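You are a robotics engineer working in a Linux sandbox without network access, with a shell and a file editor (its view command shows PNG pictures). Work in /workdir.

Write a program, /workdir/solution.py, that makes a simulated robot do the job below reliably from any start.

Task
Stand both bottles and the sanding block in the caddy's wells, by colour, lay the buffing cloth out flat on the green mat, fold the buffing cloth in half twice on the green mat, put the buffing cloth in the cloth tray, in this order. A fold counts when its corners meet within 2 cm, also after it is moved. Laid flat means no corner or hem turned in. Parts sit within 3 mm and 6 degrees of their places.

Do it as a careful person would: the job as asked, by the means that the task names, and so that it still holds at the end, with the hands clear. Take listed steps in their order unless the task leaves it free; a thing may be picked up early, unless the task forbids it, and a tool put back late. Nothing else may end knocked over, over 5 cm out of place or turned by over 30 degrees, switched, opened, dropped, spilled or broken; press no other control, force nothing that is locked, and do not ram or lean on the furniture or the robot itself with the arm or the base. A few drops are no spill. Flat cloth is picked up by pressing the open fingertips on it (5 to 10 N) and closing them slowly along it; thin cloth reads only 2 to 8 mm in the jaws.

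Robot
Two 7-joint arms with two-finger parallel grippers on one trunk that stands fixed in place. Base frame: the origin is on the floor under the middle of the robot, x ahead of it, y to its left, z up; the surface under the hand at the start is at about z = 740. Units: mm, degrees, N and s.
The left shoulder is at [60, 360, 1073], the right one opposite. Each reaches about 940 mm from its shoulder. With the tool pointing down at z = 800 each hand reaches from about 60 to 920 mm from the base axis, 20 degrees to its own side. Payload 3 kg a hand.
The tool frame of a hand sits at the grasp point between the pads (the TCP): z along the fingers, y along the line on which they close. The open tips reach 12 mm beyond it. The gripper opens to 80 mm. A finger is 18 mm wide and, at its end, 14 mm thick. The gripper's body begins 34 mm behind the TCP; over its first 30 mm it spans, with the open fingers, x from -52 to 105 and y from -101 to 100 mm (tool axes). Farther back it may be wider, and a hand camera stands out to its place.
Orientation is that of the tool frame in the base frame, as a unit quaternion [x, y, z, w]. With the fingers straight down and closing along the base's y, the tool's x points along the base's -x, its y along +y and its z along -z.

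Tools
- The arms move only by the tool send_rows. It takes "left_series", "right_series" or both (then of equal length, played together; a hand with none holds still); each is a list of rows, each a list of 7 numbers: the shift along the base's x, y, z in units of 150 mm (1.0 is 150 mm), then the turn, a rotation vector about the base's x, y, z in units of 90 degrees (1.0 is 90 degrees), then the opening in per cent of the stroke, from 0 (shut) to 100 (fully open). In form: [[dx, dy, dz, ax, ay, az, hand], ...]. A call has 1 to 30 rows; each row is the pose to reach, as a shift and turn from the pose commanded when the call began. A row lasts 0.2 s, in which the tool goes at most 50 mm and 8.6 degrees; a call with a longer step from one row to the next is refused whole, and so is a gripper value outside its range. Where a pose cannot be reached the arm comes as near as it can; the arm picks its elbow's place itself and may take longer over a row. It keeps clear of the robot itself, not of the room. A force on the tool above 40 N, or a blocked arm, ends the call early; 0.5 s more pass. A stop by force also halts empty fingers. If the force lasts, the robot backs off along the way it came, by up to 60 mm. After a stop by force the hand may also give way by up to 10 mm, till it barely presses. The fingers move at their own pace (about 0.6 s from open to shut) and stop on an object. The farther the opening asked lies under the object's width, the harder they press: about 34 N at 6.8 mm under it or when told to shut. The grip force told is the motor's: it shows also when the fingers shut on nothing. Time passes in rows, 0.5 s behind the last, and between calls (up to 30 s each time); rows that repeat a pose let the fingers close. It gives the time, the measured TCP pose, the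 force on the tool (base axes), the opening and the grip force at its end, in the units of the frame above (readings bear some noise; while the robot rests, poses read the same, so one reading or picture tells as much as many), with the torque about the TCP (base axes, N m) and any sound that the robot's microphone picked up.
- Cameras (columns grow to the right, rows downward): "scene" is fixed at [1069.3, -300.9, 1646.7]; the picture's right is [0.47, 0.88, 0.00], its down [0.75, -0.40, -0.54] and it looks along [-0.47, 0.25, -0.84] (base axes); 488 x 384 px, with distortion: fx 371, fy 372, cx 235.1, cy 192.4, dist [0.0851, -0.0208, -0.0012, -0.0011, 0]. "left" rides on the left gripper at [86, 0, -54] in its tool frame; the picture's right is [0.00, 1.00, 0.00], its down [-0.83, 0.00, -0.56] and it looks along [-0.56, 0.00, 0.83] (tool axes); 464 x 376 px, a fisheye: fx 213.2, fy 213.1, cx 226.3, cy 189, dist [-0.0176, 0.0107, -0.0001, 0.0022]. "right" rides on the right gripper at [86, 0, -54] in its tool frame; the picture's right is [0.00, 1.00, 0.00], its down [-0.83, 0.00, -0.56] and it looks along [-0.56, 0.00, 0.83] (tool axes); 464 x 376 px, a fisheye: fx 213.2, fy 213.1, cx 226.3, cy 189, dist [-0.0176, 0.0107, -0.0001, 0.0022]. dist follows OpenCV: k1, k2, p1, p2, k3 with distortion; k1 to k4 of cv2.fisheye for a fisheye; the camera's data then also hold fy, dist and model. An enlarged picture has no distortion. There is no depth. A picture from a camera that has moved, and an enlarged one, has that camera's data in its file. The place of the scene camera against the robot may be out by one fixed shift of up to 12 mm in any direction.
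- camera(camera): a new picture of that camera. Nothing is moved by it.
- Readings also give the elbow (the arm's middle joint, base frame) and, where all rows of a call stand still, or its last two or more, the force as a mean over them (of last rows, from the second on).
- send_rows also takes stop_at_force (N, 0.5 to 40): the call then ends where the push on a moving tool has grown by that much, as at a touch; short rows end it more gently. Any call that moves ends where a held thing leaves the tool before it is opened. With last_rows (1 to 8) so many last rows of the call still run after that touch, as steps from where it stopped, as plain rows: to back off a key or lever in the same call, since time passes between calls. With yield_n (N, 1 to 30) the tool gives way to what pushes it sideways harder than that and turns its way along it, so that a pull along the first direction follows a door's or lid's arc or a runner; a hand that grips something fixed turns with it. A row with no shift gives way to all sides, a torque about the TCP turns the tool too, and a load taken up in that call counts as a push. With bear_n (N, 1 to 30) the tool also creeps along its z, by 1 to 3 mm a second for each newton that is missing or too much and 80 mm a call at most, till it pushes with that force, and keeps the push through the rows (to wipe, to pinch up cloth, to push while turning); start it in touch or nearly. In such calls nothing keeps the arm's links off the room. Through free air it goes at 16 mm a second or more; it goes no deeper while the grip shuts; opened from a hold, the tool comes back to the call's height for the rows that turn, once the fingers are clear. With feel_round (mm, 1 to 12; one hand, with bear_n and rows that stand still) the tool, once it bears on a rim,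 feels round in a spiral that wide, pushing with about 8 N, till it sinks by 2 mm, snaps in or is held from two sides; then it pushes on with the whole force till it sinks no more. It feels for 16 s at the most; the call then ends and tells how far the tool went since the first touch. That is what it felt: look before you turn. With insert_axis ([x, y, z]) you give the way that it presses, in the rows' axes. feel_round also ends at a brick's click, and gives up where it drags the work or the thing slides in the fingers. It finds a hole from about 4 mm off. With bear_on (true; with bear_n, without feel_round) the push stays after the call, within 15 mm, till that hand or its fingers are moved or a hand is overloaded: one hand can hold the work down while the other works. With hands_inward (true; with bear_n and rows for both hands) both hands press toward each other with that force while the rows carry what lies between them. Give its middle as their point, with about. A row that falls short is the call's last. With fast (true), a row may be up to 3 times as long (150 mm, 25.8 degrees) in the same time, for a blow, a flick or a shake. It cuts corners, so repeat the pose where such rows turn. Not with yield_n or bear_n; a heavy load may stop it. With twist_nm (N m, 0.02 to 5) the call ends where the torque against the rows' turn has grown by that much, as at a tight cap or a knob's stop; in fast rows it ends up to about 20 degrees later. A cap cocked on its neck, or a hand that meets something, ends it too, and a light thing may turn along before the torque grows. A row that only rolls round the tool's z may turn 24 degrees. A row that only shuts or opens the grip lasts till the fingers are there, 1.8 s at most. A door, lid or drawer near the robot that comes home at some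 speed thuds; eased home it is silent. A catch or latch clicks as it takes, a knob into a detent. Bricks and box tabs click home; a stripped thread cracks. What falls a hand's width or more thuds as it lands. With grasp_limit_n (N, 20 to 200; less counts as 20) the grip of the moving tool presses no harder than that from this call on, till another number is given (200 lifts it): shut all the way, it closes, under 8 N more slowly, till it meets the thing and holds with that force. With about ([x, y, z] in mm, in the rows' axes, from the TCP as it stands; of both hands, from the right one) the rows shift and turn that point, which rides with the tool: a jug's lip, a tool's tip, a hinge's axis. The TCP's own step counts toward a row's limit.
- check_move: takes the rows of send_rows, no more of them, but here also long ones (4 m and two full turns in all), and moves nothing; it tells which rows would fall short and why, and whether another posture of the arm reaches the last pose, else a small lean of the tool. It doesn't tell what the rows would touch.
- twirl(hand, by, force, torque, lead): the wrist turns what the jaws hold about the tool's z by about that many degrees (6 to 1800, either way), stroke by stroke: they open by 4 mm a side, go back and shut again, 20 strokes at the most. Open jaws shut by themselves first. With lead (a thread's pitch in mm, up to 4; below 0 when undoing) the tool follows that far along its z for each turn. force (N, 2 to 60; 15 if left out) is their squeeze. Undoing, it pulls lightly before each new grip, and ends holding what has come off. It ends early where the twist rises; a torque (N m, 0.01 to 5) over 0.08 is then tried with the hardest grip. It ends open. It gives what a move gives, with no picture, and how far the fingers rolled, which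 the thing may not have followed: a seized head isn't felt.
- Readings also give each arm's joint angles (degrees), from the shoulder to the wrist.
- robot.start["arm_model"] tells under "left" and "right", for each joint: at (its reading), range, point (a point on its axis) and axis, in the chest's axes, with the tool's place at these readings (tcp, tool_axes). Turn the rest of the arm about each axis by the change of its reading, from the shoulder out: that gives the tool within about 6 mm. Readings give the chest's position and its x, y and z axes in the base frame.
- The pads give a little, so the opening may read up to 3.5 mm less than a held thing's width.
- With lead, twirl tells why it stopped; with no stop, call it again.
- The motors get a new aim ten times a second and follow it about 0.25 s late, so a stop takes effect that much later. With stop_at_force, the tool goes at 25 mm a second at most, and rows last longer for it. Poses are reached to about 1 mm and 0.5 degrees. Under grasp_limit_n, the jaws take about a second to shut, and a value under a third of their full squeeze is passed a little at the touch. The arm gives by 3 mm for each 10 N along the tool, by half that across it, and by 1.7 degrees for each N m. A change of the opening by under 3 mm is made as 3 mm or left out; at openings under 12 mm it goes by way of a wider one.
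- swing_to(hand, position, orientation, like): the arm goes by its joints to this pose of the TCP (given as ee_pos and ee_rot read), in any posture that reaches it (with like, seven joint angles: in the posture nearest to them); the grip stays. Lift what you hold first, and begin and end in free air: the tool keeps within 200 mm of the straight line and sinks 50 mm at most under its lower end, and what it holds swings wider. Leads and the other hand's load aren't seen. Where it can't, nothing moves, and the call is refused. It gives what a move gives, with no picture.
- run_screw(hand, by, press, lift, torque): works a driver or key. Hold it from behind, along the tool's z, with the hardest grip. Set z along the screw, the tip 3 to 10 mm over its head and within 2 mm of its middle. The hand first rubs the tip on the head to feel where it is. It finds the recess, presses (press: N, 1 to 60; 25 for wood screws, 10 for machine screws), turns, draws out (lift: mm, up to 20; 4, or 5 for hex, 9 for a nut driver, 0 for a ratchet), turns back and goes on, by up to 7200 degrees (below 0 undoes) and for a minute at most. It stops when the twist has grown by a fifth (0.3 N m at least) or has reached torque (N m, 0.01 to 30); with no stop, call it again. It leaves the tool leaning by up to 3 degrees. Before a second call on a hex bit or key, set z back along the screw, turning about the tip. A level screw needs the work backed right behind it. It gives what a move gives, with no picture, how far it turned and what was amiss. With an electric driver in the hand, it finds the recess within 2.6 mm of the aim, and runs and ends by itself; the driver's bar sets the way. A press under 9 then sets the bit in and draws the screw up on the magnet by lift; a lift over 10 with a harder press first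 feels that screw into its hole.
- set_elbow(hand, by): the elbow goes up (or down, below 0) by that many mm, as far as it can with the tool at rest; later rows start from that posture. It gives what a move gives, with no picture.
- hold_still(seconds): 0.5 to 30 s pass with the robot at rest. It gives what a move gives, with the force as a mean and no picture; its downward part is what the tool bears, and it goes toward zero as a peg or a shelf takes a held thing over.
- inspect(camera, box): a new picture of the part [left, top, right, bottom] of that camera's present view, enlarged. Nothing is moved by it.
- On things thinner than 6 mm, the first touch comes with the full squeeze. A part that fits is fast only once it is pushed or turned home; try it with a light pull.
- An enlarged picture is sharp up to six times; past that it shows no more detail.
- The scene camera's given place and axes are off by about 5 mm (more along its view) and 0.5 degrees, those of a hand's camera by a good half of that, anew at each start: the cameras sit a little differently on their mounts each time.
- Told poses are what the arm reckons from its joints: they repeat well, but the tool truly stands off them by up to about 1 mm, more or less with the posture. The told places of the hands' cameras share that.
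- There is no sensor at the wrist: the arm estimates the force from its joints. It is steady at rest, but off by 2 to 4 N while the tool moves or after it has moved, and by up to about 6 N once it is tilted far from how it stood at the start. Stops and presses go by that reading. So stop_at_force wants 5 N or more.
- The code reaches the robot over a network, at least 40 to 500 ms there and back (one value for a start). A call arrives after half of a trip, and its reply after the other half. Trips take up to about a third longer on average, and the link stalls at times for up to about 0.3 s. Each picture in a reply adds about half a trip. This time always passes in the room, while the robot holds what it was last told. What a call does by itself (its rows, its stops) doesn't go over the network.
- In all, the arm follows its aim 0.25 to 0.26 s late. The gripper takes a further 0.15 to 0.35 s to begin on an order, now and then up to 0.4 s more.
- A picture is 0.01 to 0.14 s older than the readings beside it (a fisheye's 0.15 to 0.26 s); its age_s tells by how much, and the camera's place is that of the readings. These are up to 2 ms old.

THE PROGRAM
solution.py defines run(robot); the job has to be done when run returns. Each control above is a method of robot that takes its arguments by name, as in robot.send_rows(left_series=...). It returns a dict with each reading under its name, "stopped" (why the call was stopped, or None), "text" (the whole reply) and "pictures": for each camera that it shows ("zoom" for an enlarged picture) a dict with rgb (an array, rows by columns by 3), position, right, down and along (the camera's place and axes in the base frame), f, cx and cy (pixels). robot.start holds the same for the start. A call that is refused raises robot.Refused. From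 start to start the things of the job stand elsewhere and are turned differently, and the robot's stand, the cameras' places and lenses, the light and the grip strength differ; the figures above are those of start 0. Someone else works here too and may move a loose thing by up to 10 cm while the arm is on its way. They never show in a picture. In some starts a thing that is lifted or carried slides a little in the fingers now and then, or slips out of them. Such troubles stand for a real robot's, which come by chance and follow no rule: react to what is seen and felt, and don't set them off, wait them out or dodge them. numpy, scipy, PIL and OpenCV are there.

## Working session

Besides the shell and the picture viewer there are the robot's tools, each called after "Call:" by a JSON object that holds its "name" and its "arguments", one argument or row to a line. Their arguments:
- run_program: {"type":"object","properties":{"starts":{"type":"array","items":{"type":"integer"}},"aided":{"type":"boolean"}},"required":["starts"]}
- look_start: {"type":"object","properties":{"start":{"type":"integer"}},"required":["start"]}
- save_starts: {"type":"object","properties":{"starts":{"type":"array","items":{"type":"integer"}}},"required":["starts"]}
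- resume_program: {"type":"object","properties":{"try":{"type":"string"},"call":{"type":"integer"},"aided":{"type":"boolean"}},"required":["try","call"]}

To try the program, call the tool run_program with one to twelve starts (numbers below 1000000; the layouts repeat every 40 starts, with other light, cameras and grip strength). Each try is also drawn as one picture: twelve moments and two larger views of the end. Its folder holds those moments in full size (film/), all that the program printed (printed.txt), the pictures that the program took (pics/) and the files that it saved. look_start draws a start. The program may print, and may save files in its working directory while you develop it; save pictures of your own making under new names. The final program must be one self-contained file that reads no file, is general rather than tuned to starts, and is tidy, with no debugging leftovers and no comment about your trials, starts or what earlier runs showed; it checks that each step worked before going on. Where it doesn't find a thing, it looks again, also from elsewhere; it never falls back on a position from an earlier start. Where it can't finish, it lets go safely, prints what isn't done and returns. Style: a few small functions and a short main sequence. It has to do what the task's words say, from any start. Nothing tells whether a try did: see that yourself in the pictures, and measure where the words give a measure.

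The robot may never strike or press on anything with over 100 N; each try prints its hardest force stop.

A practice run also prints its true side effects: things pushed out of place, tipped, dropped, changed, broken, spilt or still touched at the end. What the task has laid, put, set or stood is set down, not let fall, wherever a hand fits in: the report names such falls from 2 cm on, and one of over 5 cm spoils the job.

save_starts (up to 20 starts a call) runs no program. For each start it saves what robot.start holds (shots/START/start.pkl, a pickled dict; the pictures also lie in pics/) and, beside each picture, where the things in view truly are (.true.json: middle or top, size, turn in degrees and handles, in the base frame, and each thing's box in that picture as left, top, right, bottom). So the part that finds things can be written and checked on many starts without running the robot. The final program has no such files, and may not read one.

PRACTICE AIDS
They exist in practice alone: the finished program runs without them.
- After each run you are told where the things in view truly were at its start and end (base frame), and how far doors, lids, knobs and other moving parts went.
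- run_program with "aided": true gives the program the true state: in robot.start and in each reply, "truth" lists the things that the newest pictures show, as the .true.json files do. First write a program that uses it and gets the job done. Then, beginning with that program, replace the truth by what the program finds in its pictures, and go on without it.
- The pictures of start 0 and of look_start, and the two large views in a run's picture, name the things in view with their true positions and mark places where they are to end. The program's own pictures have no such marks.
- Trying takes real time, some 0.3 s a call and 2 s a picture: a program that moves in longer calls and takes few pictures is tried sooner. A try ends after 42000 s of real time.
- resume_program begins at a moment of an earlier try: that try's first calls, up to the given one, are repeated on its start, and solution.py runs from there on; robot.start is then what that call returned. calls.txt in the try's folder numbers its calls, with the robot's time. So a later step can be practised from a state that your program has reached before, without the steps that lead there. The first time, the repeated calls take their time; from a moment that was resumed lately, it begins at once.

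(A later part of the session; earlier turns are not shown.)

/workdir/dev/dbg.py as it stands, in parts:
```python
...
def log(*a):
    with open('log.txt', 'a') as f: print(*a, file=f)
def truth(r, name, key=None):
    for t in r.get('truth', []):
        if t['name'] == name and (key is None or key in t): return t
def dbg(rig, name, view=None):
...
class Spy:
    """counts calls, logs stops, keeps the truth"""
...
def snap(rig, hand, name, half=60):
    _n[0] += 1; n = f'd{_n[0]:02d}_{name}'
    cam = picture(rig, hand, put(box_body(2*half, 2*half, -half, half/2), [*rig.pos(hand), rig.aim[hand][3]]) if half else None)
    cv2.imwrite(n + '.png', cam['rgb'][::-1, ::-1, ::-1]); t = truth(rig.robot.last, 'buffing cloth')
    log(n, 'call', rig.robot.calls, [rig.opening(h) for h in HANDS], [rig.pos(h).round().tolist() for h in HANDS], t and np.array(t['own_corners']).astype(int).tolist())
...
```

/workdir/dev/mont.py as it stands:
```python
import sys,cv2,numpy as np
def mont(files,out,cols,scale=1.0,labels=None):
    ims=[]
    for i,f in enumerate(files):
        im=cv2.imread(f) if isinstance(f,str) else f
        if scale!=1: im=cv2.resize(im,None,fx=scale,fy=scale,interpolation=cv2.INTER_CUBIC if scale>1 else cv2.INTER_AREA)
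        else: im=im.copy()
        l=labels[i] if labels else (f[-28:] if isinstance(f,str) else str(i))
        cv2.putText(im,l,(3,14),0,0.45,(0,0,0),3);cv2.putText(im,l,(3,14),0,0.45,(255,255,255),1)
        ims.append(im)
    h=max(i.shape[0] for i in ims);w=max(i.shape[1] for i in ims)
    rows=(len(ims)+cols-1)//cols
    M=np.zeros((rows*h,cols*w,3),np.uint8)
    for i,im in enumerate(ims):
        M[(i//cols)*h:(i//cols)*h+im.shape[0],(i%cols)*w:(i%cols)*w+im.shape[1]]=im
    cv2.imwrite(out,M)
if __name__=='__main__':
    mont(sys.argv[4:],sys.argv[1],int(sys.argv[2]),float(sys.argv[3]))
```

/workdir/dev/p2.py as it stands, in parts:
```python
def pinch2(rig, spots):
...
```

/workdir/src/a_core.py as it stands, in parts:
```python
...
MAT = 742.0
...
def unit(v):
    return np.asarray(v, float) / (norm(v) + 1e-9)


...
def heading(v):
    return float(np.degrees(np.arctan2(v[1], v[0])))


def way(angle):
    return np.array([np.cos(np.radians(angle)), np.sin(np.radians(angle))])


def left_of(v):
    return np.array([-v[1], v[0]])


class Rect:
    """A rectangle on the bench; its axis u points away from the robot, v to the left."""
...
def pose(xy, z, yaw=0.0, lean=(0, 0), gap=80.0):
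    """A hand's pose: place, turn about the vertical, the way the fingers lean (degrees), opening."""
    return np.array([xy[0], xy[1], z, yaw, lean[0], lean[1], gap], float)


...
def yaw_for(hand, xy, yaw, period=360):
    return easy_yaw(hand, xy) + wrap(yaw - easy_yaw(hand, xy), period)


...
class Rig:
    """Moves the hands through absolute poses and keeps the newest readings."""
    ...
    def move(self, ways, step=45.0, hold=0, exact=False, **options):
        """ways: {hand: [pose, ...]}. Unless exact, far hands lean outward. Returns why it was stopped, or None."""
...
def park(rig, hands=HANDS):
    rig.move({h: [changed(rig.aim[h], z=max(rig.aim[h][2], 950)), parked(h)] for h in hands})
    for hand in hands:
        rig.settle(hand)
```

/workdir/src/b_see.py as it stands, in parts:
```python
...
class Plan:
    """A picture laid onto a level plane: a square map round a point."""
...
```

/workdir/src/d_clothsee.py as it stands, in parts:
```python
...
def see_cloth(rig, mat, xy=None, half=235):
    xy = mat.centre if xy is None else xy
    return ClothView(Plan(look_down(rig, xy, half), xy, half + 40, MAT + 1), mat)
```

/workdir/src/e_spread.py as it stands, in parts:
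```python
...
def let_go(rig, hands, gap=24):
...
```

```bash
cd /workdir && cat src/d_clothsee.py src/e_spread.py
```

```text
# ---------------------------------------------------------------- seeing the cloth

def cloth_mask(plan, mat):
    """The largest orange patch of a map; on the mat, all that is not green belongs to it."""
    hue, sat, val = hsv(cv2.GaussianBlur(plan.rgb, (0, 0), 0.7))
    orange = np.where((hue > 8) & (hue < 40) & (val > 0.08) & plan.seen, sat - 0.015 * (hue - 30), 0)
    labels, count = ndimage.label(ndimage.binary_opening(orange > 0.62, iterations=2))
    if not count:
        return labels > 0
    core = labels == 1 + np.argmax(np.bincount(labels.ravel())[1:])
    inset = mat.inset(plan.points[:, :2]).reshape(hue.shape)
    green = ndimage.binary_opening((hue > 90) & (hue < 190) & (sat > 0.25) & (inset > -12))
    on_mat = np.zeros(hue.shape, np.uint8)
    if green.any():
        cv2.fillConvexPoly(on_mat, cv2.convexHull(cv2.findNonZero(green.astype(np.uint8))), 1)
    on_mat = ndimage.binary_erosion(on_mat, iterations=2) | (inset > 10)
    pale = on_mat & ((hue < 70) | (hue > 340)) & (val > 0.12) & (sat > 0.12) & plan.seen
    return ndimage.binary_fill_holes(ndimage.binary_dilation(core, iterations=40, mask=pale | (orange > 0.56)))


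def outline_of(plan, mask):
    """The mask's border, anticlockwise, a point every millimetre."""
    found = cv2.findContours(mask.astype(np.uint8), cv2.RETR_EXTERNAL, cv2.CHAIN_APPROX_NONE)[0]
    points = ndimage.gaussian_filter1d(plan.place(max(found, key=len)), 1.5, axis=0, mode='wrap')
    if cv2.contourArea(points.astype(np.float32), True) < 0:
        points = points[::-1]
    points = np.vstack([points, points[:1]])
    run = np.r_[0, np.cumsum(np.linalg.norm(np.diff(points, axis=0), axis=1))]
    return np.stack([np.interp(np.arange(0, run[-1]), run, c) for c in points.T], 1)


def fit_line(points):
    middle = points.mean(0)
    direction = np.linalg.svd(points - middle, full_matrices=False)[2][0]
    return middle, direction * np.sign(direction @ (points[-1] - points[0]))


def straight_run(points, slack=3.5):
    """How many of the points, from the first on, lie along one line."""
    count = 25
    while count + 5 < len(points):
        middle, direction = fit_line(points[6:count + 5])
        if np.abs((points[6:count + 5] - middle) @ left_of(direction)).max() > slack + count / 100:
            break
        count += 5
    return count


class Corner:
    """A convex point of the outline, with the two edges that leave it."""

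    def __init__(self, view, index):
        ring = np.roll(view.outline, -index, axis=0)
        self.tip, self.index = ring[0], index
        self.sides = (ring, np.roll(ring[::-1], 1, axis=0))
        self.lengths = [straight_run(side[:340]) for side in self.sides]
        self.ways = [fit_line(side[6:min(n, 70)])[1] for side, n in zip(self.sides, self.lengths)]
        self.angle = (heading(self.ways[1]) - heading(self.ways[0])) % 360
        self.inward = unit(self.ways[0] + self.ways[1])
        self.light = [np.roll(view.light, -index)[::sign][8:max(n - 15, 25)].mean()
                      for sign, n in zip((1, -1), self.lengths)]


class ClothView:
    """The cloth as seen from above."""

    def __init__(self, plan, mat):
        self.plan, self.mask = plan, cloth_mask(plan, mat)
        self.area = self.mask.sum() * plan.grain ** 2
        if self.area < 3000:
            raise Failed('the cloth is not in view')
        self.centre = np.array([plan.x[self.mask].mean(), plan.y[self.mask].mean()])
        self.outline = outline_of(plan, self.mask)
        ahead, behind = (np.roll(self.outline, n, axis=0) - self.outline for n in (-14, 14))
        chord = ahead - behind
        self.normal = chord[:, ::-1] * [1, -1] / np.linalg.norm(chord, axis=1, keepdims=True)
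        value = cv2.GaussianBlur(plan.rgb.max(2).astype(np.float32), (0, 0), 1.5)
        near, far = (plan.sample(value, self.outline + d * self.normal) for d in (6, 22))
        self.light = np.clip(near / np.maximum(far, 1), 0, 1.02)
        angle = np.degrees(np.arctan2(behind[:, 1], behind[:, 0]) - np.arctan2(ahead[:, 1], ahead[:, 0])) % 360
        sharp = (angle == ndimage.minimum_filter1d(angle, 25, mode='wrap')) & (angle < 145)
        self.corners = [Corner(self, i) for i in np.flatnonzero(sharp)]


def look_down(rig, xy, half, turn=0):
    """An enlarged picture of the bench round a point, taken from above."""
    hand = nearer_hand(xy)
    out = outward(hand, xy)
    for lean in range(-12, 40, 4):
        q = view_pose([*xy, MAT], max(1.9 * half, 320), heading(out) - SIDE[hand] * turn, (lean + turn / 5) * out)
        if stretch(hand, q) < ARM_SPAN:
            break
    if norm(rig.aim[OTHER[hand]][:3] - parked(OTHER[hand])[:3]) > 1:
        park(rig, [OTHER[hand]])
    rig.move({hand: [changed(rig.aim[hand], z=max(rig.aim[hand][2], 950)), q]}, hold=1)
    rig.settle(hand)
    return picture(rig, hand, put(box_body(2 * half, 2 * half, 0, 0), [*xy, MAT, q[3]]))


def see_cloth(rig, mat, xy=None, half=235):
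    xy = mat.centre if xy is None else xy
    return ClothView(Plan(look_down(rig, xy, half), xy, half + 40, MAT + 1), mat)


# ---------------------------------------------------------------- spreading the cloth

CLOTH = 300.0           # side of the square cloth
PINCH_GAP = 50.0
BITE = 19.0             # from a hem to the middle of a pinch
END = 16.0              # from a corner to the middle of a pinch, along the hem


def holds(rig, hand):
    return rig.opening(hand) > 0.8


def pinch(rig, spots):
    """Presses the open fingertips on the cloth and closes them along it. spots: {hand: pose}."""
    rig.move({h: [changed(q, z=max(rig.aim[h][2], 950)), changed(q, z=MAT + 90)] for h, q in spots.items()})
    rig.move({h: [changed(q, z=MAT + TIP + 5)] for h, q in spots.items()}, step=25)
    for h in spots:
        rig.grip([h], [PINCH_GAP] * 3, bear_n=7)
    if rig.grip(spots, np.linspace(PINCH_GAP, 0, 9)[1:]):
        rig.grip(spots, [0, 0])
    for h in spots:
        rig.aim[h] = rig.measured(h, 0)
    log('pinch', [(h, rig.opening(h), rig.pos(h).round()) for h in spots])
    return all(holds(rig, h) for h in spots)


def let_go(rig, hands, gap=24):
    rig.grip(hands, [gap, gap])
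    ways = {}
    for h in hands:
        q = rig.aim[h].copy()
        q[:3] -= 40 * finger_way(q)
        ways[h] = [q, changed(q, z=q[2] + 60)]
    rig.move(ways, step=25)


def trail_by_tip(rig, mat, tip, inward):
    """Lifts the cloth by one point and draws it over the mat, so that its far corner trails behind."""
    xy = tip + BITE * inward
    side = 1 if mat.local((500, 0))[1] < 0 else -1
    hand = 'left' if side > 0 else 'right'
    yaw = yaw_for(hand, xy, heading(inward) + 90, 180)
    if not pinch(rig, {hand: pose(xy, MAT, yaw, gap=PINCH_GAP)}):
        return let_go(rig, [hand])
    start, end = mat.at(-165, -side * 175), mat.at(125, side * 130)
    lead = unit(end - start)
    top = MAT + 440
    yaw = yaw_for(hand, start, yaw + heading(lead) - heading(-inward))
    lifted = changed(rig.aim[hand], xy=xy + 60 * inward, z=MAT + 260)
    rig.move({hand: [lifted, pose(start, top, yaw, gap=0)]}, hold=5)
    dbg(rig, 'hang')
    rig.move({hand: [pose(start, top - 45, yaw, gap=0), pose(start + 70 * lead, top - 85, yaw, gap=0),
                     pose(end, MAT + 35, yaw, gap=0)]}, step=30)
    let_go(rig, [hand])


def pair_poses(middle, z, angle, width, lean=(0, 0), gap=0.0):
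    """Both hands on one line, cameras outward; hands that are close lean apart."""
    apart = np.clip((230 - width) / 5, 0, 27)
    return {h: pose(middle + SIDE[h] * width / 2 * way(angle), z, angle - 90 - 90 * SIDE[h],
                    np.asarray(lean) - SIDE[h] * apart * way(angle), gap) for h in HANDS}


def carry_pair(rig, stations, **how):
    """Takes both hands through stations of (middle, z, angle, width, lean)."""
    poses = [pair_poses(*s) for s in stations]
    return rig.move({h: [p[h] for p in poses] for h in HANDS}, **how)


def lift_hem(rig, a, b, inward, width):
    """Pinches a hem at two points and lifts the cloth clear. Returns the side that lay down."""
    angle = 90 + wrap(heading(a - b) - 90, 180)
    middle = (a + b) / 2 + BITE * inward
    if not pinch(rig, pair_poses(middle, MAT, angle, norm(a - b), gap=PINCH_GAP)):
        return None
    carry_pair(rig, [(middle + 30 * inward, MAT + 150, angle, norm(a - b)),
                     (middle + 60 * inward, MAT + CLOTH + 40, angle, width)], step=35)
    return middle + 60 * inward, angle


def swing_pair(rig, held, goal, angle, width):
    z = MAT + CLOTH + 40
    carry_pair(rig, [(held[0] + (goal - held[0]) * t, z, held[1] + (angle - held[1]) * t, width)
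                     for t in np.linspace(0, 1, 2 + int(abs(angle - held[1]) / 8))[1:]], hold=5)


def trail_by_hem(rig, mat, corner, k, width):
    """Lays the cloth by a corner and a point of its hem; the corner's other hem comes to lie straight."""
    along = corner.ways[k]
    inward = left_of(along) * (1 if k == 0 else -1)
    a = corner.tip + END * along
    held = lift_hem(rig, a, a + width * along, inward, width)
    if held is None:
        return let_go(rig, HANDS)
    corner_side = -np.sign(along @ way(held[1]))
    side = 1 if mat.local((500, 0))[1] < 0 else -1
    angle = mat.angle + 90 + 40 * side
    lead = left_of(way(angle)) * np.sign(-inward @ left_of(way(held[1])))
    centre = mat.at(-20, 0) + corner_side * 20 * way(angle)
    start, end = centre - 180 * lead, centre + 150 * lead
    swing_pair(rig, held, start, angle, width)
    dbg(rig, 'hang2')
    carry_pair(rig, [(start, MAT + CLOTH - 10, angle, width), (start + 60 * lead, MAT + CLOTH - 45, angle, width),
                     (end, MAT + 30, angle, width)], step=30)
    let_go(rig, HANDS)


def lay_flat(rig, mat, first, second):
    """Lays the cloth out on the mat by two neighbouring corners."""
    along = unit(second.tip - first.tip)
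    inward = left_of(along) * np.sign(left_of(along) @ (first.inward + second.inward))
    width = CLOTH - 2 * END - 4
    held = lift_hem(rig, first.tip + END * along, second.tip - END * along, inward, width)
    if held is None:
        return let_go(rig, HANDS)
    angle, lead = mat.angle + 90, -mat.axes[0]
    start, end = mat.at(165, 0), mat.at(-150, 0)
    swing_pair(rig, held, start, angle, width)
    dbg(rig, 'hang3')
    carry_pair(rig, [(start, MAT + CLOTH - 10, angle, width), (start + 50 * lead, MAT + CLOTH - 45, angle, width),
                     (end, MAT + 24, angle, width, -20 * lead)], step=30)
    let_go(rig, HANDS)


def true_corners(view):
    return [c for c in view.corners if 72 < c.angle < 108 and min(c.light) > 0.9 and min(c.lengths) >= 35]


def whole_hems(view):
    corners = true_corners(view)
    return [(a, b) for a in corners for b in corners
            if 0.9 * CLOTH < norm(b.tip - a.tip) < 1.04 * CLOTH
            and a.ways[0] @ unit(b.tip - a.tip) > 0.9 and b.ways[1] @ unit(a.tip - b.tip) > 0.9]


def is_flat(view):
    return view.area > 0.96 * CLOTH ** 2 and len(whole_hems(view)) == 4


def spread_cloth(rig, mat):
    for _ in range(8):
        view = see_cloth(rig, mat)
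        dbg(rig, 'top', view)
        if is_flat(view):
            return view
        hems = whole_hems(view)
        short = [(c, k) for c in true_corners(view) for k in (0, 1) if c.lengths[k] >= 105 and c.light[k] > 0.93]
        if hems:
            log('lay_flat')
            lay_flat(rig, mat, *max(hems, key=lambda e: abs(unit(e[0].tip - e[1].tip)[1]) - e[0].tip[0] / 500))
        elif short:
            c, k = max(short, key=lambda e: e[0].lengths[e[1]] + 100 * abs(e[0].ways[e[1]][1]) - e[0].tip[0] / 5)
            log('by hem', c.lengths[k])
            trail_by_hem(rig, mat, c, k, min(c.lengths[k] - END - 16, 200))
        else:
            c = max(view.corners, key=lambda c: norm(c.tip - view.centre) - abs(c.angle - 85)
                    + 300 * np.mean(c.light) - c.tip[0] / 4)
            log('by tip', c.tip.round())
            trail_by_tip(rig, mat, c.tip, c.inward)
    raise Failed('the cloth does not lie flat')
```

```bash
cd /workdir && cat dev/dbg.py dev/p2.py dev/f4.py dev/f8.py dev/s.sh dev/b.sh dev/vt.py
```

```text
import pickle, time
_n = [0]
_T0 = time.time()
def log(*a):
    with open('log.txt', 'a') as f: print(*a, file=f)
def truth(r, name, key=None):
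    for t in r.get('truth', []):
        if t['name'] == name and (key is None or key in t): return t
def dbg(rig, name, view=None):
    _n[0] += 1; n = f'd{_n[0]:02d}_{name}'
    if view is None:
        c = np.mean([rig.pos(h) for h in HANDS if rig.aim[h][6] < 1] or [np.array([650, 0, 800])], 0)
        r = rig.robot.inspect(camera='scene', box=_box(rig, put(box_body(340, 340, 742, c[2] + 30), [c[0], c[1], 0, 0])))
        cv2.imwrite(n + '.png', r['pictures']['zoom']['rgb'][:, :, ::-1]); t = truth(r, 'buffing cloth')
    else:
        t = rig.__dict__.get('truth_cloth')
        pickle.dump((view.plan.cam, t, view.plan.origin + view.plan.x.shape[0] * view.plan.grain / 2, rig.__dict__.get('mat_dbg')), open(n + '.pkl', 'wb'))
    log(n, 't', rig.read['t'], 'call', rig.robot.calls, [rig.opening(h) for h in HANDS], t and np.array(t['own_corners']).astype(int).tolist(), t and t['lies_open'])
def _box(rig, pts):
    uv = project(rig.robot.start['pictures']['scene'], pts)
    return [int(v) for v in (*np.clip(uv.min(0), 0, [450, 350]), *np.clip(uv.max(0), 30, [488, 384]))]
class Spy:
    """counts calls, logs stops, keeps the truth"""
    def __init__(s, robot):
        s._r = robot; s.start = robot.start; s.Refused = robot.Refused; s.calls = 0; s.rig = None; s.T = {}; s.keep(robot.start)
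        if 'scene' not in s.start.get('pictures', {}) or 'left' not in s.start['pictures'] or 'right' not in s.start['pictures']:
            s.start = dict(s.start); s.start['pictures'] = {}
            for c in ('scene', 'left', 'right'):
                r = robot.camera(camera=c); s.start['pictures'][c] = r['pictures'][c]; s.calls += 1
                s.start['truth'] = s.start.get('truth', []) + r.get('truth', [])
            if 'left_ee_pos' not in s.start:
                r = robot.hold_still(seconds=0.5); s.calls += 1
                s.start.update({k: v for k, v in r.items() if k not in ('pictures', 'truth')})
    def keep(s, r):
        for t in r.get('truth', []): s.T[t['name'] + ('_top' if 'top' in t else '')] = t
    def __getattr__(s, name):
        f = getattr(s._r, name)
        def g(**kw):
            r = f(**kw); s.calls += 1
            if r.get('stopped'): log('  STOP call', s.calls, r["stopped"][:230])
            if name == 'send_rows':
                extra = [l for l in r['text'].split('\n') if not l.startswith(('t:', 'left_', 'right_', 'chest', 'left joints', 'right joints', 'stop'))]
                if extra: log('  call', s.calls, ' | '.join(extra)[:260])
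            if s.rig is not None and truth(r, 'buffing cloth'): s.rig.truth_cloth = truth(r, 'buffing cloth')
            s.last = r; s.keep(r)
            return r
        return g
def dbg_pic(rig, name):
    _n[0] += 1; n = f'p{_n[0]:02d}_{name}'
    (k, cam), = rig.robot.last['pictures'].items()
    pickle.dump((cam, dict(rig.robot.T), {k: v for k, v in rig.read.items() if k not in ('pictures', 'truth')}, dict(rig.mount)), open(n + '.pkl', 'wb'))
    log(n, 't', rig.read['t'], 'call', rig.robot.calls, [rig.read[h + '_joint angles'] for h in HANDS if rig.pos(h)[2] < 1100])
def snap(rig, hand, name, half=60):
    _n[0] += 1; n = f'd{_n[0]:02d}_{name}'
    cam = picture(rig, hand, put(box_body(2*half, 2*half, -half, half/2), [*rig.pos(hand), rig.aim[hand][3]]) if half else None)
    cv2.imwrite(n + '.png', cam['rgb'][::-1, ::-1, ::-1]); t = truth(rig.robot.last, 'buffing cloth')
    log(n, 'call', rig.robot.calls, [rig.opening(h) for h in HANDS], [rig.pos(h).round().tolist() for h in HANDS], t and np.array(t['own_corners']).astype(int).tolist())
def corners(rig):
    return np.array(rig.robot.T['buffing cloth']['own_corners'])


def pinch2(rig, spots):
    rig.move({h: [changed(q, z=950), changed(q, z=MAT + 90)] for h, q in spots.items()})
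    rig.move({h: [changed(q, z=MAT + TIP + 7)] for h, q in spots.items()}, step=25)
    for h, q in spots.items():
        rig.grip([h], [q[6]] * 3, bear_n=7)
    rig.read=rig.robot.send_rows(**{h+'_series':[[0,0,0,0,0,0,float(x/.8)] for x in [*np.linspace(q[6],0,11)[1:],0]] for h,q in spots.items()})
    rig.grip(spots, [0])
    for h in spots:
        rig.aim[h] = rig.measured(h, 0)
    log('pinch', [(h, rig.opening(h), rig.pos(h).round(), rig.read[h+'_ft_force']) for h in spots])



def pinch2(rig, spots):
    rig.move({h: [changed(q, z=950), changed(q, z=MAT + 90)] for h, q in spots.items()})
    rig.move({h: [changed(q, z=MAT + TIP + 7)] for h, q in spots.items()}, step=25)
    for h, q in spots.items():
        rig.grip([h], [q[6]] * 3, bear_n=7)
    rig.grip(spots, [*np.linspace(q[6], 0, 7)[1:], 0])
    rig.grip(spots, [0])
    for h in spots:
        rig.aim[h] = rig.measured(h, 0)
    log('pinch', [(h, rig.opening(h), rig.pos(h).round(), rig.read[h+'_ft_force']) for h in spots])

def run(robot):
    robot=Spy(robot); rig=Rig(robot); robot.rig=rig
    m=truth(robot.start,'green mat'); mat=Rect(m['top'],m['yaw'],m['size']); rig.mat_dbg=(mat.centre,mat.angle,mat.size)
    park(rig)
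    C=corners(rig)[:,:2]; C=C+(C-C.mean(0))*0.03; FL,FR,NR,NL=C
    a,b=NL+12*unit(NR-NL),NR+12*unit(NL-NR)
    angle=heading(a-b); inward=-left_of(way(angle)); mid=(a+b)/2+4*inward; w=norm(a-b)
    pinch2(rig,pair_poses(mid,MAT,angle,w,gap=30))
    for h in HANDS: snap(rig,h,'pinched',24)
    FL,FR,NR,NL=corners(rig)[:,:2]
    angle2=heading(FL-FR); goal=(FL+FR)/2+8*left_of(way(angle2))
    def st(s):
        return (mid+(goal-mid)*s, MAT+14+8*s+112*(1-abs(2*s-1)**1.4), angle+(angle2-angle)*s, w)
    carry_pair(rig,[st(t) for t in np.linspace(0,.5,8)[1:]],step=30)
    snap(rig,'left','top'); dbg(rig,'top')
    carry_pair(rig,[st(t) for t in np.linspace(.5,1,10)[1:]],step=30)
    snap(rig,'left','end',40); snap(rig,'right','end',40); dbg(rig,'end')
    rig.grip(HANDS,[12,24,36]); snap(rig,'left','open',30)
    let_go(rig,HANDS,36)
    v=see_cloth(rig,mat); dbg(rig,'top',v)
    print('real',round(time.time()-_T0))

def run(robot):
    robot=Spy(robot); rig=Rig(robot); robot.rig=rig
    m=truth(robot.start,'green mat'); mat=Rect(m['top'],m['yaw'],m['size']); rig.mat_dbg=(mat.centre,mat.angle,mat.size)
    t=robot.T['cloth tray_top']; tray=Rect(t['top'],t['yaw'],t['size'])
    v=see_cloth(rig,mat)
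    P=np.array([c.tip for c in v.corners if c.angle<115]); P=P[np.argsort(P[:,1])][:2]; K,S=P[np.argsort(P[:,0])]; log(K,S)
    park(rig)
    n=unit(S-K); f=left_of(n); d0=unit(n-f); c0=unit(n+f)
    pinch2(rig,{'right':pose(S-25*d0,MAT,heading(-d0),-18*d0,gap=80),'left':pose(K+10*c0,MAT,heading(d0),18*d0,gap=40)})
    for h in HANDS: snap(rig,h,'pinched',30)
    q0={h:rig.aim[h].copy() for h in HANDS}; m0=(q0['left'][:2]+q0['right'][:2])/2
    def carry(sts,**kw):
        W={h:[] for h in HANDS}
        for xy,z,turn in sts:
            c,s=way(turn); R=np.array([[c,s],[-s,c]])
            for h,q in q0.items(): W[h].append(pose(xy+(q[:2]-m0)@R,MAT+15+z,q[3]+turn,q[4:6]@R,0))
        r=rig.move(W,**kw)
    a=mat.at(-150,0); u=mat.axes[0]; T=mat.angle-heading(f)
    carry([(m0+20*f,50,0)],step=15)
    carry([(m0+100*f,200,0),(m0+130*f,305,0)],step=25)
    carry([(m0+130*f+(a-30*u-m0-130*f)*t,305,T*t) for t in np.linspace(0,1,15)[1:]],hold=8)
    dbg(rig,'hang'); snap(rig,'right','hang',0)
    carry([(a+10*u,270,T),(a+150*u,140,T)],step=20)
    snap(rig,'right','half',0); snap(rig,'left','half',0)
    C=corners(rig); low=C[C[:,2]<780][:,:2].mean(0); high=C[C[:,2]>=780][:,:2].mean(0)
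    e=a+150*u+low-high
    carry([(a+150*u+(e-a-150*u)*s,8+132*(1-s**1.3),T) for s in np.linspace(0,1,9)[1:]],step=20)
    snap(rig,'right','end',50)
    rig.grip(HANDS,[20,40]); let_go(rig,HANDS,70)
    v=see_cloth(rig,mat); dbg(rig,'top',v)
    print('real',round(time.time()-_T0))
#!/bin/bash
cd /workdir; d=$(ls -d runs/* | tail -1); cut -c1-${W:-200} $d/log.txt | grep -v '^settle'; echo $d; tail -1 $d/calls.txt; rm -f dev/m1.png; SC=${1:-0.65} COLS=${2:-4} python3 dev/vt.py $d
#!/bin/bash
cd /workdir; cat src/a_core.py src/b_see.py src/c1_partsee.py src/c2_parts.py src/d_clothsee.py src/e_spread.py $(ls src/f_fold.py 2>/dev/null) dev/dbg.py "$@" > solution.py; python3 -c "import solution"
import sys,pickle,glob;sys.path.insert(0,'dev')
from mont import mont
for _f in 'a_core b_see d_clothsee'.split(): exec(open(f'src/{_f}.py').read())
def draw(v,t=None):
    im=v.plan.rgb[:,:,::-1].copy(); P=lambda p:tuple(((np.array(p[:2])-v.plan.origin)/v.plan.grain).round().astype(int).tolist())
    for p,l in zip(v.outline[::2],v.light[::2]): cv2.circle(im,P(p),0,(255,255,255) if l>0.93 else (255,0,0) if l>0.85 else (0,0,0),2)
    if t:
        for k in t['own_corners']: cv2.circle(im,P(k),5,(255,0,255),2)
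    for c in v.corners:
        if 60<c.angle<120:
            for w,n in zip(c.ways,c.lengths): cv2.line(im,P(c.tip),P(c.tip+w*n),(0,0,255),1)
            s=f"{c.angle:.0f} {c.lengths[0]},{c.lengths[1]} {c.light[0]*100:.0f},{c.light[1]*100:.0f}"
            o=P(c.tip-c.inward*14); o=(min(max(o[0]-60,0),im.shape[1]-150),o[1]+4)
            cv2.putText(im,s,o,0,0.45,(0,0,0),3);cv2.putText(im,s,o,0,0.45,(0,255,255),1)
    return im
if __name__=='__main__':
    import os
    ims=[];L=[]; sc=float(os.environ.get('SC',0.6)); cols=int(os.environ.get('COLS',6))
    fs=[]
    for f in sys.argv[1:]:
        fs+=sorted(glob.glob(f+'/d[0-9]*'+os.environ.get('PAT','*'))) if os.path.isdir(f) else [f]
    for f in fs:
        if f.endswith('png'):
            im=cv2.imread(f); ims.append(cv2.resize(im,None,fx=480/max(im.shape),fy=480/max(im.shape))); L.append(f[14:-4]); continue
        cam,t,c,m=pickle.load(open(f,'rb'))[:4]
        v=ClothView(Plan(cam,c,int(os.environ.get('HALF',240)),743,int(os.environ.get('HALF',240))/240),Rect(*m)); ims.append(draw(v,t)); L.append(f[14:-4]+f' {v.area/900:.0f}%')
    mont(ims,'dev/m1.png',cols,sc,L)
```

```bash
cd /workdir && cat src/b_see.py; ls runs | tail -20
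```

```text
# ---------------------------------------------------------------- cameras

def project(cam, points):
    d = np.atleast_2d(np.asarray(points, float)) - cam['position']
    x, y, z = d @ cam['right'], d @ cam['down'], d @ cam['along']
    k = cam.get('dist')
    if k is not None and cam.get('model') == 'fisheye':
        r = np.hypot(x, y) + 1e-9
        t = np.arctan2(r, z)
        scale = t * np.polyval([k[3], k[2], k[1], k[0], 1], t * t) / r
        a, b = x * scale, y * scale
    else:
        a, b = x / np.maximum(z, 1), y / np.maximum(z, 1)
        if k is not None:
            r2 = np.minimum(a * a + b * b, 2.0)
            scale = np.polyval([k[4], k[1], k[0], 1], r2)
            a, b = (a * scale + 2 * k[2] * a * b + k[3] * (r2 + 2 * a * a),
                    b * scale + k[2] * (r2 + 2 * b * b) + 2 * k[3] * a * b)
    return np.stack([cam['f'] * a + cam['cx'], cam.get('fy', cam['f']) * b + cam['cy']], 1)


def turned(cam, turn, position):
    return dict(cam, position=position, **{a: turn.apply(np.array(cam[a])) for a in ('right', 'down', 'along')})


def remounted(cam, mount):
    """A hand's camera shifted (mm) and turned (degrees) in the tool's axes."""
    shift, turn = cam['tool'].apply(np.reshape(mount, (2, 3)))
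    return turned(cam, Rot.from_rotvec(turn, degrees=True), cam['position'] + shift)


def picture(rig, hand, points=None):
    """A picture of a hand's camera; with points, an enlarged one of the part that holds them."""
    if points is None:
        cam = rig.robot.camera(camera=hand)['pictures'][hand]
    else:
        start = rig.robot.start
        whole = turned(start['pictures'][hand], rig.rot(hand) * Rot.from_quat(start[hand + '_ee_rot']).inv(),
                       rig.pos(hand) + rig.rot(hand).apply(LENS))
        size, uv = np.array(whole['rgb'].shape[1::-1]), project(whole, points)
        low, high = np.clip(uv.min(0), 0, size - 24), np.clip(uv.max(0) + 1, 24, size)
        box = [int(v) for v in (*low, *np.maximum(high, low + 24))]
        cam = rig.robot.inspect(camera=hand, box=box)['pictures']['zoom']
    return remounted(dict(cam, tool=rig.rot(hand)), rig.mount[hand])


def view_pose(target, distance, yaw, lean=(0, 0)):
    """A pose that has the target in the part of the hand camera's picture that the fingers leave free."""
    q = pose((0, 0), 0, yaw, lean)
    sight = np.array([-np.sin(np.radians(18)), 0, np.cos(np.radians(18))])
    q[:3] = np.asarray(target) - tool_rot(q).apply(LENS + distance * sight)
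    return q


def hsv(rgb):
    """Hue in degrees, saturation and value from 0 to 1."""
    return cv2.split(cv2.cvtColor(rgb.astype(np.float32) / 255, cv2.COLOR_RGB2HSV))


class Plan:
    """A picture laid onto a level plane: a square map round a point."""

    def __init__(self, cam, centre, half, z, grain=1.0):
        self.cam, self.grain, self.origin = cam, grain, np.asarray(centre[:2], float) - half
        steps = np.arange(0, 2 * half, grain)
        self.x, self.y = np.meshgrid(self.origin[0] + steps, self.origin[1] + steps)
        self.points = np.stack([self.x.ravel(), self.y.ravel(), np.full(self.x.size, z)], 1)
        uv = project(cam, self.points).astype(np.float32).reshape(*self.x.shape, 2)
        height, width = cam['rgb'].shape[:2]
        self.seen = (uv[..., 0] >= 0) & (uv[..., 0] <= width - 1) & (uv[..., 1] >= 0) & (uv[..., 1] <= height - 1)
        self.rgb = cv2.remap(cam['rgb'], uv, None, cv2.INTER_LINEAR)

    def place(self, pixels):
        return self.origin + np.asarray(pixels, float).reshape(-1, 2) * self.grain

    def sample(self, image, xy):
        return ndimage.map_coordinates(image, ((np.atleast_2d(xy) - self.origin) / self.grain).T[::-1],
                                       order=1, mode='nearest')


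# ---------------------------------------------------------------- finding rigid things

def box_body(length, width, low, high):
    return np.array([[a * length / 2, b * width / 2, z] for a in (-1, 1) for b in (-1, 1) for z in (low, high)])


def round_body(diameter, low, high):
    return np.array([[*way(a) * diameter / 2, z] for a in range(0, 360, 10) for z in (low, high)])


def put(body, place):
    """A body's points at a place: x, y, z and the turn about the vertical."""
    c, s = way(place[3])
    return body @ np.array([[c, s, 0], [-s, c, 0], [0, 0, 1]]) + place[:3]


def colour_mask(rgb, colour):
    hue, sat, val = hsv(cv2.GaussianBlur(rgb, (0, 0), 0.6))
    if colour == 'dark':
        return (val < 0.16) | ((val < 0.68) & (sat < np.maximum(0.2, 0.75 - 1.2 * val)))
    if colour == 'yellow':      # pale in the light, a deep brown in the shade
        return (hue > np.minimum(16 + 28 * val, 33)) & (hue < 70) & (sat > np.clip(1.5 - hue / 50, 0.35, 0.72)) & (val > 0.1)
    middle, spread, least = {'green': (135, 45, 0.25), 'blue': (215, 25, 0.3), 'red': (354, 17, 0.45)}[colour]
    return (np.abs(wrap(hue - middle)) < spread) & (sat > least) & (val > 0.08)


def find_edges(cam, mask, body, place, reach, count=64):
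    """Follows a convex body's silhouette and finds the border of its colour within reach (mm) of it.
    Returns the body's points, and for each the line in the picture that it should fall on, scaled to mm."""
    uv = project(cam, put(body, place))
    hull = cv2.convexHull(uv.astype(np.float32), returnPoints=False)[:, 0]
    hull = np.r_[hull, hull[0]]
    sides = np.diff(uv[hull], axis=0)
    run = np.r_[0, np.cumsum(np.linalg.norm(sides, axis=1))]
    marks = (np.arange(count) + 0.5) * run[-1] / count
    own = np.stack([np.interp(marks, run, c) for c in body[hull].T], 1)
    normal = sides[np.searchsorted(run, marks) - 1][:, ::-1] * [1, -1]
    normal /= np.linalg.norm(normal, axis=1, keepdims=True)
    scale = norm(put(body, place).mean(0) - cam['position']) / cam['f']
    steps = np.arange(-reach / scale - 2, reach / scale + 2, 0.5)
    between = steps[:-1] + 0.25
    start = project(cam, put(own, place))
    lines = (start[:, None] + steps[:, None] * normal[:, None]).astype(np.float32)
    inside = cv2.remap(mask.astype(np.float32), lines, None, cv2.INTER_LINEAR, borderMode=cv2.BORDER_REPLICATE) > 0.5
    border = inside[:, :-1] & ~inside[:, 1:] & (np.abs(between) <= reach / scale)
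    nearest = between[np.where(border, np.abs(between), np.inf).argmin(1)]
    shades = cv2.remap(cam['rgb'].astype(np.float32), lines, None, cv2.INTER_LINEAR)
    weight = ((np.diff(shades, axis=1) ** 2).sum(2) + 1e-6) * (np.abs(between - nearest[:, None]) <= 1.5)
    offset = (normal * start).sum(1) + weight @ between / weight.sum(1)
    found = border.any(1)
    return own[found], scale * normal[found], scale * offset[found]


def fit(views, place, reaches=(12, 6, 3), with_mount=False):
    """Fits bodies that share one place to pictures, if asked together with the camera's mount.
    views: (camera, mask, body). Returns the place, the share of the silhouettes found there, and the mount."""
    views = [(cam, ndimage.binary_fill_holes(mask), body) for cam, mask, body in views]
    trust = np.array([1e-3, 1e-3, 1e-2, 0.5, 0.5, 0.5, 5, 5, 5])[:9 if with_mount else 3]

    def unpack(x):
        cams = [remounted(cam, x[3:]) if with_mount else cam for cam, _, _ in views]
        return np.asarray(place, float) + [x[0], x[1], 0, x[2]], cams

    def misfit(x):
        at, cams = unpack(x)
        return np.concatenate([(project(cam, put(own, at)) * normal).sum(1) - offset
                               for cam, (own, normal, offset) in zip(cams, edges)])

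    x = np.zeros(len(trust))
    for reach in reaches:
        at, cams = unpack(x)
        edges = [find_edges(cam, mask, body, at, reach) for cam, (_, mask, body) in zip(cams, views)]
        x = optimize.least_squares(lambda x: np.r_[trust * x, np.arctan(misfit(x) * 2 / reach) * reach / 2],
                                   x, max_nfev=20).x
    at, cams = unpack(x)
    tolerance = max(1.5, 1.3 * norm(at[:3] - cams[0]['position']) / cams[0]['f'])
    return at, (np.abs(misfit(x)) < tolerance).sum() / (64 * len(views)), x[3:]


def find_sheet(cams, colour, size, z):
    """A rectangular patch of one colour and about this size, from the camera that is nearest to it."""
    found = []
    for cam in cams:
        plan = Plan(cam, (680, 0), 800, z, 2.5)
        mask = ndimage.binary_opening(colour_mask(plan.rgb, colour), iterations=3)
        for contour in cv2.findContours(mask.astype(np.uint8), cv2.RETR_EXTERNAL, cv2.CHAIN_APPROX_SIMPLE)[0]:
            points = plan.place(contour).astype(np.float32)
            centre, sides, angle = cv2.minAreaRect(points)
            if max(abs(s / size - 1) for s in sides) < 0.14 and cv2.contourArea(points) > 0.6 * size ** 2:
                found.append((norm(centre - cam['position'][:2]), Rect(centre, angle, sides)))
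    return min(found, key=lambda f: f[0])[1] if found else None


def survey(rig):
    """Finds the mat and the tray from high above."""
    mat = tray = None
    for shift in ((0, 0), (90, -90), (-70, 60)):
        rig.move({h: [changed(rig.aim[h], z=CLEAR), changed(parked(h), xy=parked(h)[:2] + shift * np.array([1, SIDE[h]]))]
                  for h in HANDS}, hold=1)
        cams = [picture(rig, h) for h in HANDS]
        mat = mat or find_sheet(cams, 'green', 380, MAT)
        tray = tray or find_sheet(cams, 'blue', TRAY_SIZE, TRAY_RIM - 6)
        if mat and tray:
            return mat, tray
    raise Failed('the tray was not found' if mat else 'the mat was not found')
014_start10
014_start11
014_start15
014_start54
015_start54
016_start54
017_start54
018_start0
019_start0
020_start0
021_start0
022_start0
023_start0
024_start0
025_start0
026_start0
027_start0
028_start0
029_start0
030_start0
```

```bash
cd /workdir && cat dev/f7.py; cut -c1-220 runs/026_start0/log.txt | grep -v settle; ls runs/026_start0; rm -f dev/m1.png; SC=0.65 COLS=4 python3 dev/vt.py runs/026_start0; python3 - <<'E'
import json,glob
for s in range(20):
    f=glob.glob(f'shots/{s}/pics/*scene*.true.json')
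    if not f: continue
    T=json.load(open(f[0])); T=T if isinstance(T,list) else T.get('things',T)
    m=[t for t in T if t['name']=='green mat'][0]; tr=[t for t in T if t['name']=='cloth tray' and 'top' in t]
    print(s,m['top'],m['yaw'],tr and (tr[0]['top'],tr[0]['yaw']))
print([t for t in T if t['name']=='buffing cloth'])
E
```

```text
def run(robot):
    robot=Spy(robot); rig=Rig(robot); robot.rig=rig
    m=truth(robot.start,'green mat'); mat=Rect(m['top'],m['yaw'],m['size']); rig.mat_dbg=(mat.centre,mat.angle,mat.size)
    C=corners(rig)[:,:2]; src=C[0]; dst=C[1]; log(C.tolist())
    h='left'; o='right'
    f=unit(dst-src); n=left_of(f); y0=heading(n)
    p=src-ALONG*n+CC*f
    if HOLD:
        q=pose(dst-ALONG*n-30*f,MAT,y0+90,gap=40)
        rig.move({o:[changed(q,z=950),changed(q,z=MAT+20)]}); rig.grip([o],[40]*3,bear_n=12)
    else: rig.move({o:[parked(o)]})
    pinch2(rig,{h:pose(p,MAT,y0,ROLL*f,gap=G)})
    snap(rig,h,'pinched',30)
    if HOLD: park(rig,[o])
    goal=dst-ALONG*n-10*f
    def st(s): return pose(p+(goal-p)*s, MAT+14+10*s+112*(1-abs(2*s-1)**1.4), y0, gap=0)
    rig.move({h:[st(t) for t in np.linspace(0,.5,8)[1:]]},step=30)
    snap(rig,h,'top',70)
    rig.move({h:[st(t) for t in np.linspace(.5,1,10)[1:]]},step=30)
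    snap(rig,h,'end',50)
    let_go(rig,[h],40)
    v=see_cloth(rig,mat); dbg(rig,'top',v)
    print('real',round(time.time()-_T0))
ALONG,CC,G,ROLL,HOLD=62,17,56,3,0
  STOP call 8 stopped in row 9 (left hand): the held thing left the tool; the commanded pose is now the measured one
pinch [('left', 4.9, array([707., 106., 757.]), [-0.2, 0.0, -0.3])]
d01_pinched call 10 [4.9, 79.6] [[707.0, 106.0, 757.0], [521.0, -330.0, 1190.0]] [[717, 114, 757], [708, -165, 743], [714, -164, 744], [718, 114, 764]]
d02_top t 270.1 call 12 [3.0, 79.6] [[703, -16, 844], [708, -165, 743], [714, -164, 744], [702, -19, 849]] 0.33
  call 13 left hand out of reach, approached as far as the arm can: row 8 (row 8: joint 2, 7 at its end (1 is at the shoulder); short by 5.0 mm and 2.0 degrees)
d03_end call 14 [2.9, 79.6] [[698.0, -67.0, 829.0], [521.0, -329.0, 1190.0]] [[696, -58, 838], [708, -165, 743], [714, -164, 744], [696, -61, 843]]
  call 16 left hand out of reach, approached as far as the arm can: row 1 (row 1: joint 2, 7 at its end (1 is at the shoulder); short by 14.0 mm and 5.0 degrees)
  call 17 left hand out of reach, approached as far as the arm can: row 1 (row 1: joint 2, 7 at its end (1 is at the shoulder); short by 21.0 mm and 5.0 degrees)
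d04_top t 283.8 call 20 [70.3, 79.6] [[753, -99, 760], [708, -165, 743], [714, -164, 744], [741, -105, 779]] 0.3
calls.txt
d01_pinched.png
d02_top.png
d03_end.png
d04_top.pkl
film
film.png
log.txt
pics
printed.txt
solution.py
0 [609.0, -15.0, 742.0] 90.0 ([691.0, 353.0, 744.0], 73.0)
1 [676.0, 40.0, 742.0] -90.0 ([654.0, -304.0, 744.0], -99.0)
2 [634.0, 75.0, 742.0] 92.0 ([601.0, 428.0, 744.0], 91.0)
3 [650.0, -18.0, 742.0] 93.0 ([747.0, 351.0, 744.0], 92.0)
4 [695.0, -17.0, 742.0] -94.0 ([596.0, -376.0, 744.0], -103.0)
5 [686.0, 50.0, 742.0] 86.0 ([773.0, 383.0, 744.0], 80.0)
6 [748.0, -235.0, 742.0] -104.0 ([692.0, -598.0, 744.0], -119.0)
7 [705.0, 66.0, 742.0] 96.0 ([700.0, 440.0, 744.0], 76.0)
8 [728.0, 127.0, 742.0] -80.0 ([667.0, -244.0, 744.0], -74.0)
9 [695.0, 104.0, 742.0] -82.0 ([690.0, -249.0, 744.0], -79.0)
10 [627.0, 96.0, 742.0] 87.0 ([695.0, 418.0, 744.0], 85.0)
11 [698.0, 151.0, 742.0] 88.0 ([759.0, 524.0, 744.0], 113.0)
12 [680.0, 2.0, 742.0] -88.0 ([650.0, -344.0, 744.0], -91.0)
13 [638.0, 34.0, 742.0] 88.0 ([811.0, 352.0, 744.0], 83.0)
14 [709.0, 166.0, 742.0] 81.0 ([820.0, 501.0, 744.0], 94.0)
15 [724.0, 32.0, 742.0] 98.0 ([680.0, 388.0, 744.0], 114.0)
16 [739.0, 107.0, 742.0] -79.0 ([715.0, -262.0, 744.0], -65.0)
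17 [688.0, -132.0, 742.0] -95.0 ([635.0, -473.0, 744.0], -107.0)
18 [653.0, 34.0, 742.0] 97.0 ([626.0, 388.0, 744.0], 98.0)
19 [613.0, 19.0, 742.0] 89.0 ([669.0, 390.0, 744.0], 82.0)
[{'name': 'buffing cloth', 'centre': [602.0, 72.0, 761.0], 'corners': [[684.0, 37.0, 743.0], [629.0, 133.0, 757.0], [536.0, 122.0, 757.0], [544.0, -17.0, 744.0]], 'top_z': 811.0, 'own_corners': [[646.0, 25.0, 743.0], [697.0, 83.0, 753.0], [543.0, 54.0, 743.0], [544.0, -17.0, 744.0]], 'lies_open': 0.23, 'box': [225, 198, 284, 258]}]
```

View /workdir/dev/m1.png

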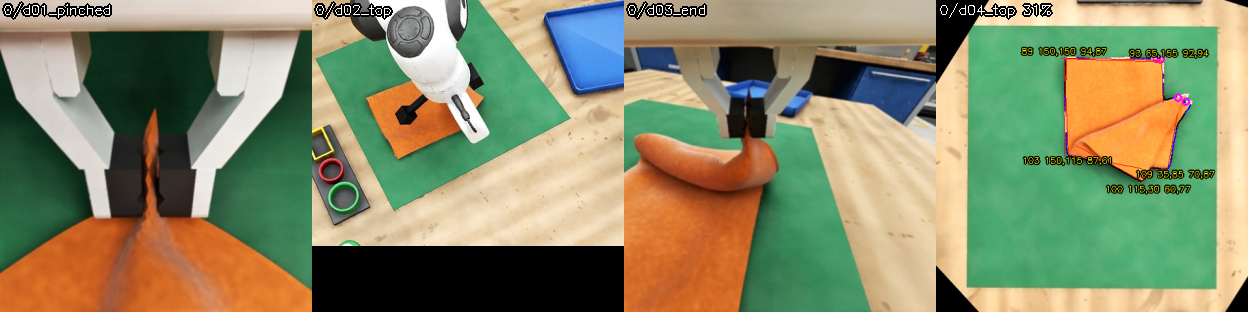

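```bash
cd /workdir && cat > dev/t6.py <<'E'
import sys,pickle;sys.path.insert(0,'dev')
from mont import mont
for _f in 'a_core b_see'.split(): exec(open(f'src/{_f}.py').read())
ims=[];L=[]
for s in (0,1,6,14,15,16):
    st=pickle.load(open(f'shots/{s}/start.pkl','rb'))
    p=Plan(st['pictures']['scene'],(650,0),600,740,3); im=p.rgb[:,:,::-1].copy()
    for x in range(100,1300,100): cv2.line(im,(int((x-50)/3),0),(int((x-50)/3),8 if x%500 else 20),(0,0,255),1)
    ims.append(im);L.append(str(s))
mont(ims,'dev/m1.png',3,1,L)
E
rm -f dev/m1.png; python3 dev/t6.py
```

```text
(no output)
```

View /workdir/dev/m1.png

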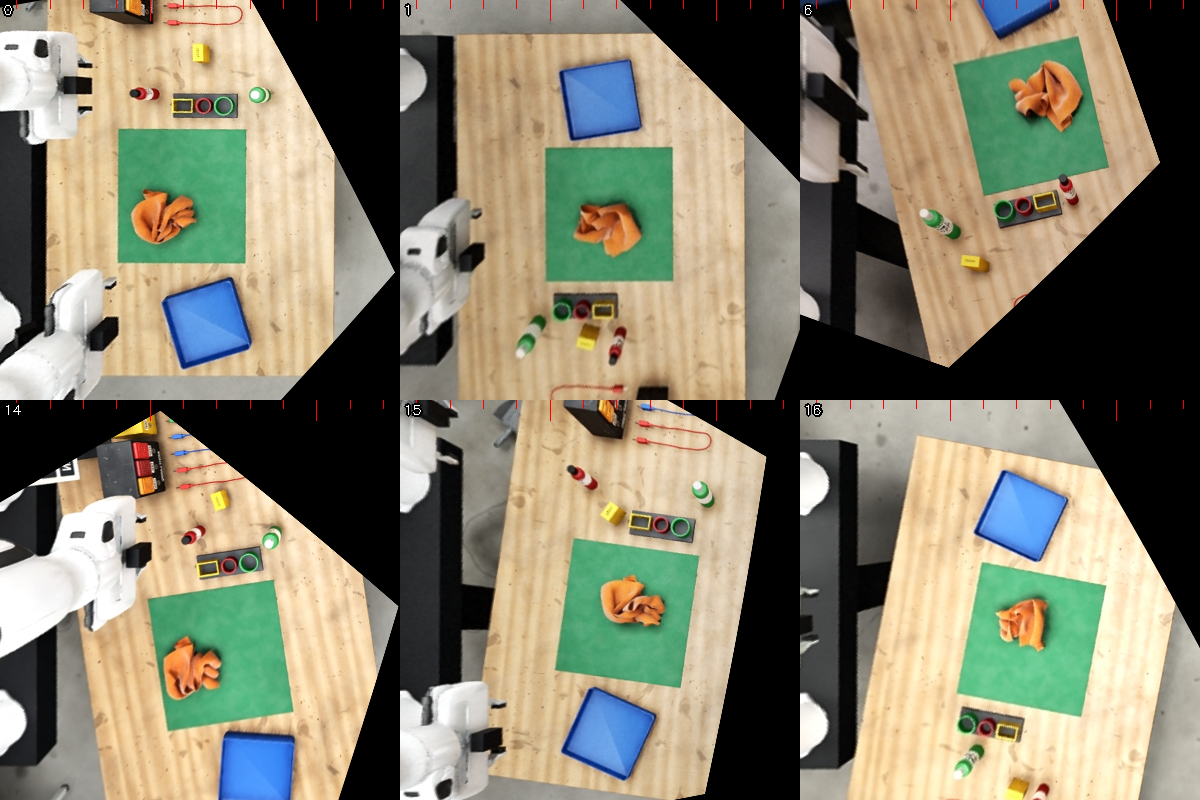

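```bash
cd /workdir && cat > dev/g1.py <<'E'

def spin(v,a):
    c,s=way(a); return np.asarray(v)@np.array([[c,s],[-s,c]])
def run(robot):
    robot=Spy(robot); rig=Rig(robot); robot.rig=rig
    m=truth(robot.start,'green mat'); mat=Rect(m['top'],m['yaw'],m['size']); rig.mat_dbg=(mat.centre,mat.angle,mat.size)
    v=see_cloth(rig,mat)
    P=np.array([c.tip for c in v.corners if c.angle<115]); P=P[np.argsort(-P[:,1])][:2]; K,S=P[np.argsort(P[:,0])]; log(K,S)
    park(rig)
    n=unit(S-K); f=-left_of(n); h='right'
    p=K+12*n+6*f; y0=yaw_for(h,p,heading(n)+45,180)-45
    pinch2(rig,{h:pose(p,MAT,y0,gap=32)})
    snap(rig,h,'pinched',30)
    piv=v.centre+47*unit(v.centre-p); W=[]
    for a in np.linspace(0,90,13)[1:]:
        piv=piv+spin(unit(p-v.centre),a)*45/12
        W.append(pose(piv+spin(p-v.centre-47*unit(v.centre-p),a),MAT+22,y0+a,gap=0))
    rig.move({h:W[:6]},step=20); snap(rig,h,'half',0)
    rig.move({h:W[6:]},step=20); snap(rig,h,'end',40)
    let_go(rig,[h],30)
    v=see_cloth(rig,mat); dbg(rig,'top',v)
    print('real',round(time.time()-_T0))
E
dev/b.sh dev/p2.py dev/g1.py
```

```text
(no output)
```

Call:
{"name": "resume_program", "arguments": {
  "try": "021_start0",
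  "call": 94,
  "aided": true
}}

```text
start 0: the program ran to its end; ended at 284 s after 21 calls; force stops 0; side effects: none; picture: runs/031_start0/film.png
truly, at the start (base frame, mm): polish bottle middle [852.0, -316.0, 790.0], turned -155.0 degrees; sealant bottle middle [525.0, -319.0, 786.0], turned 58.0 degrees; sanding block middle [676.0, -437.0, 763.0], turned -91.0 degrees; buffing cloth middle [568.0, 45.0, 763.0], its own corners [[608.0, -19.0, 743.0], [663.0, 52.0, 767.0], [519.0, 28.0, 743.0], [504.0, -41.0, 753.0]], 22% lying open; green mat top [609.0, -15.0, 742.0], turned 90.0 degrees; cloth tray top [691.0, 353.0, 744.0], turned 73.0 degrees; polishing caddy middle [680.0, -285.0, 754.0], turned -180.0 degrees; red plug middle [583.0, -530.0, 746.0], turned 90.0 degrees; right lamp cluster middle [485.0, -601.0, 804.0], turned 90.0 degrees; red plug middle [583.0, -580.0, 746.0], turned 90.0 degrees; red test lead middle [702.0, -555.0, 742.0]; cloth tray middle [691.0, 353.0, 752.0], turned 73.0 degrees; blue plug middle [583.0, -630.0, 746.0], turned 90.0 degrees; blue plug middle [583.0, -680.0, 746.0], turned 90.0 degrees
truly, at the end (base frame, mm): polish bottle middle [852.0, -316.0, 790.0], turned -155.0 degrees; sealant bottle middle [525.0, -319.0, 786.0], turned 58.0 degrees; sanding block middle [676.0, -437.0, 763.0], turned -91.0 degrees; buffing cloth middle [557.0, -78.0, 748.0], its own corners [[445.0, 12.0, 743.0], [713.0, -98.0, 743.0], [711.0, -92.0, 744.0], [438.0, 17.0, 746.0]], 42% lying open; green mat top [609.0, -15.0, 742.0], turned 90.0 degrees; cloth tray top [691.0, 353.0, 744.0], turned 73.0 degrees
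real 69
```

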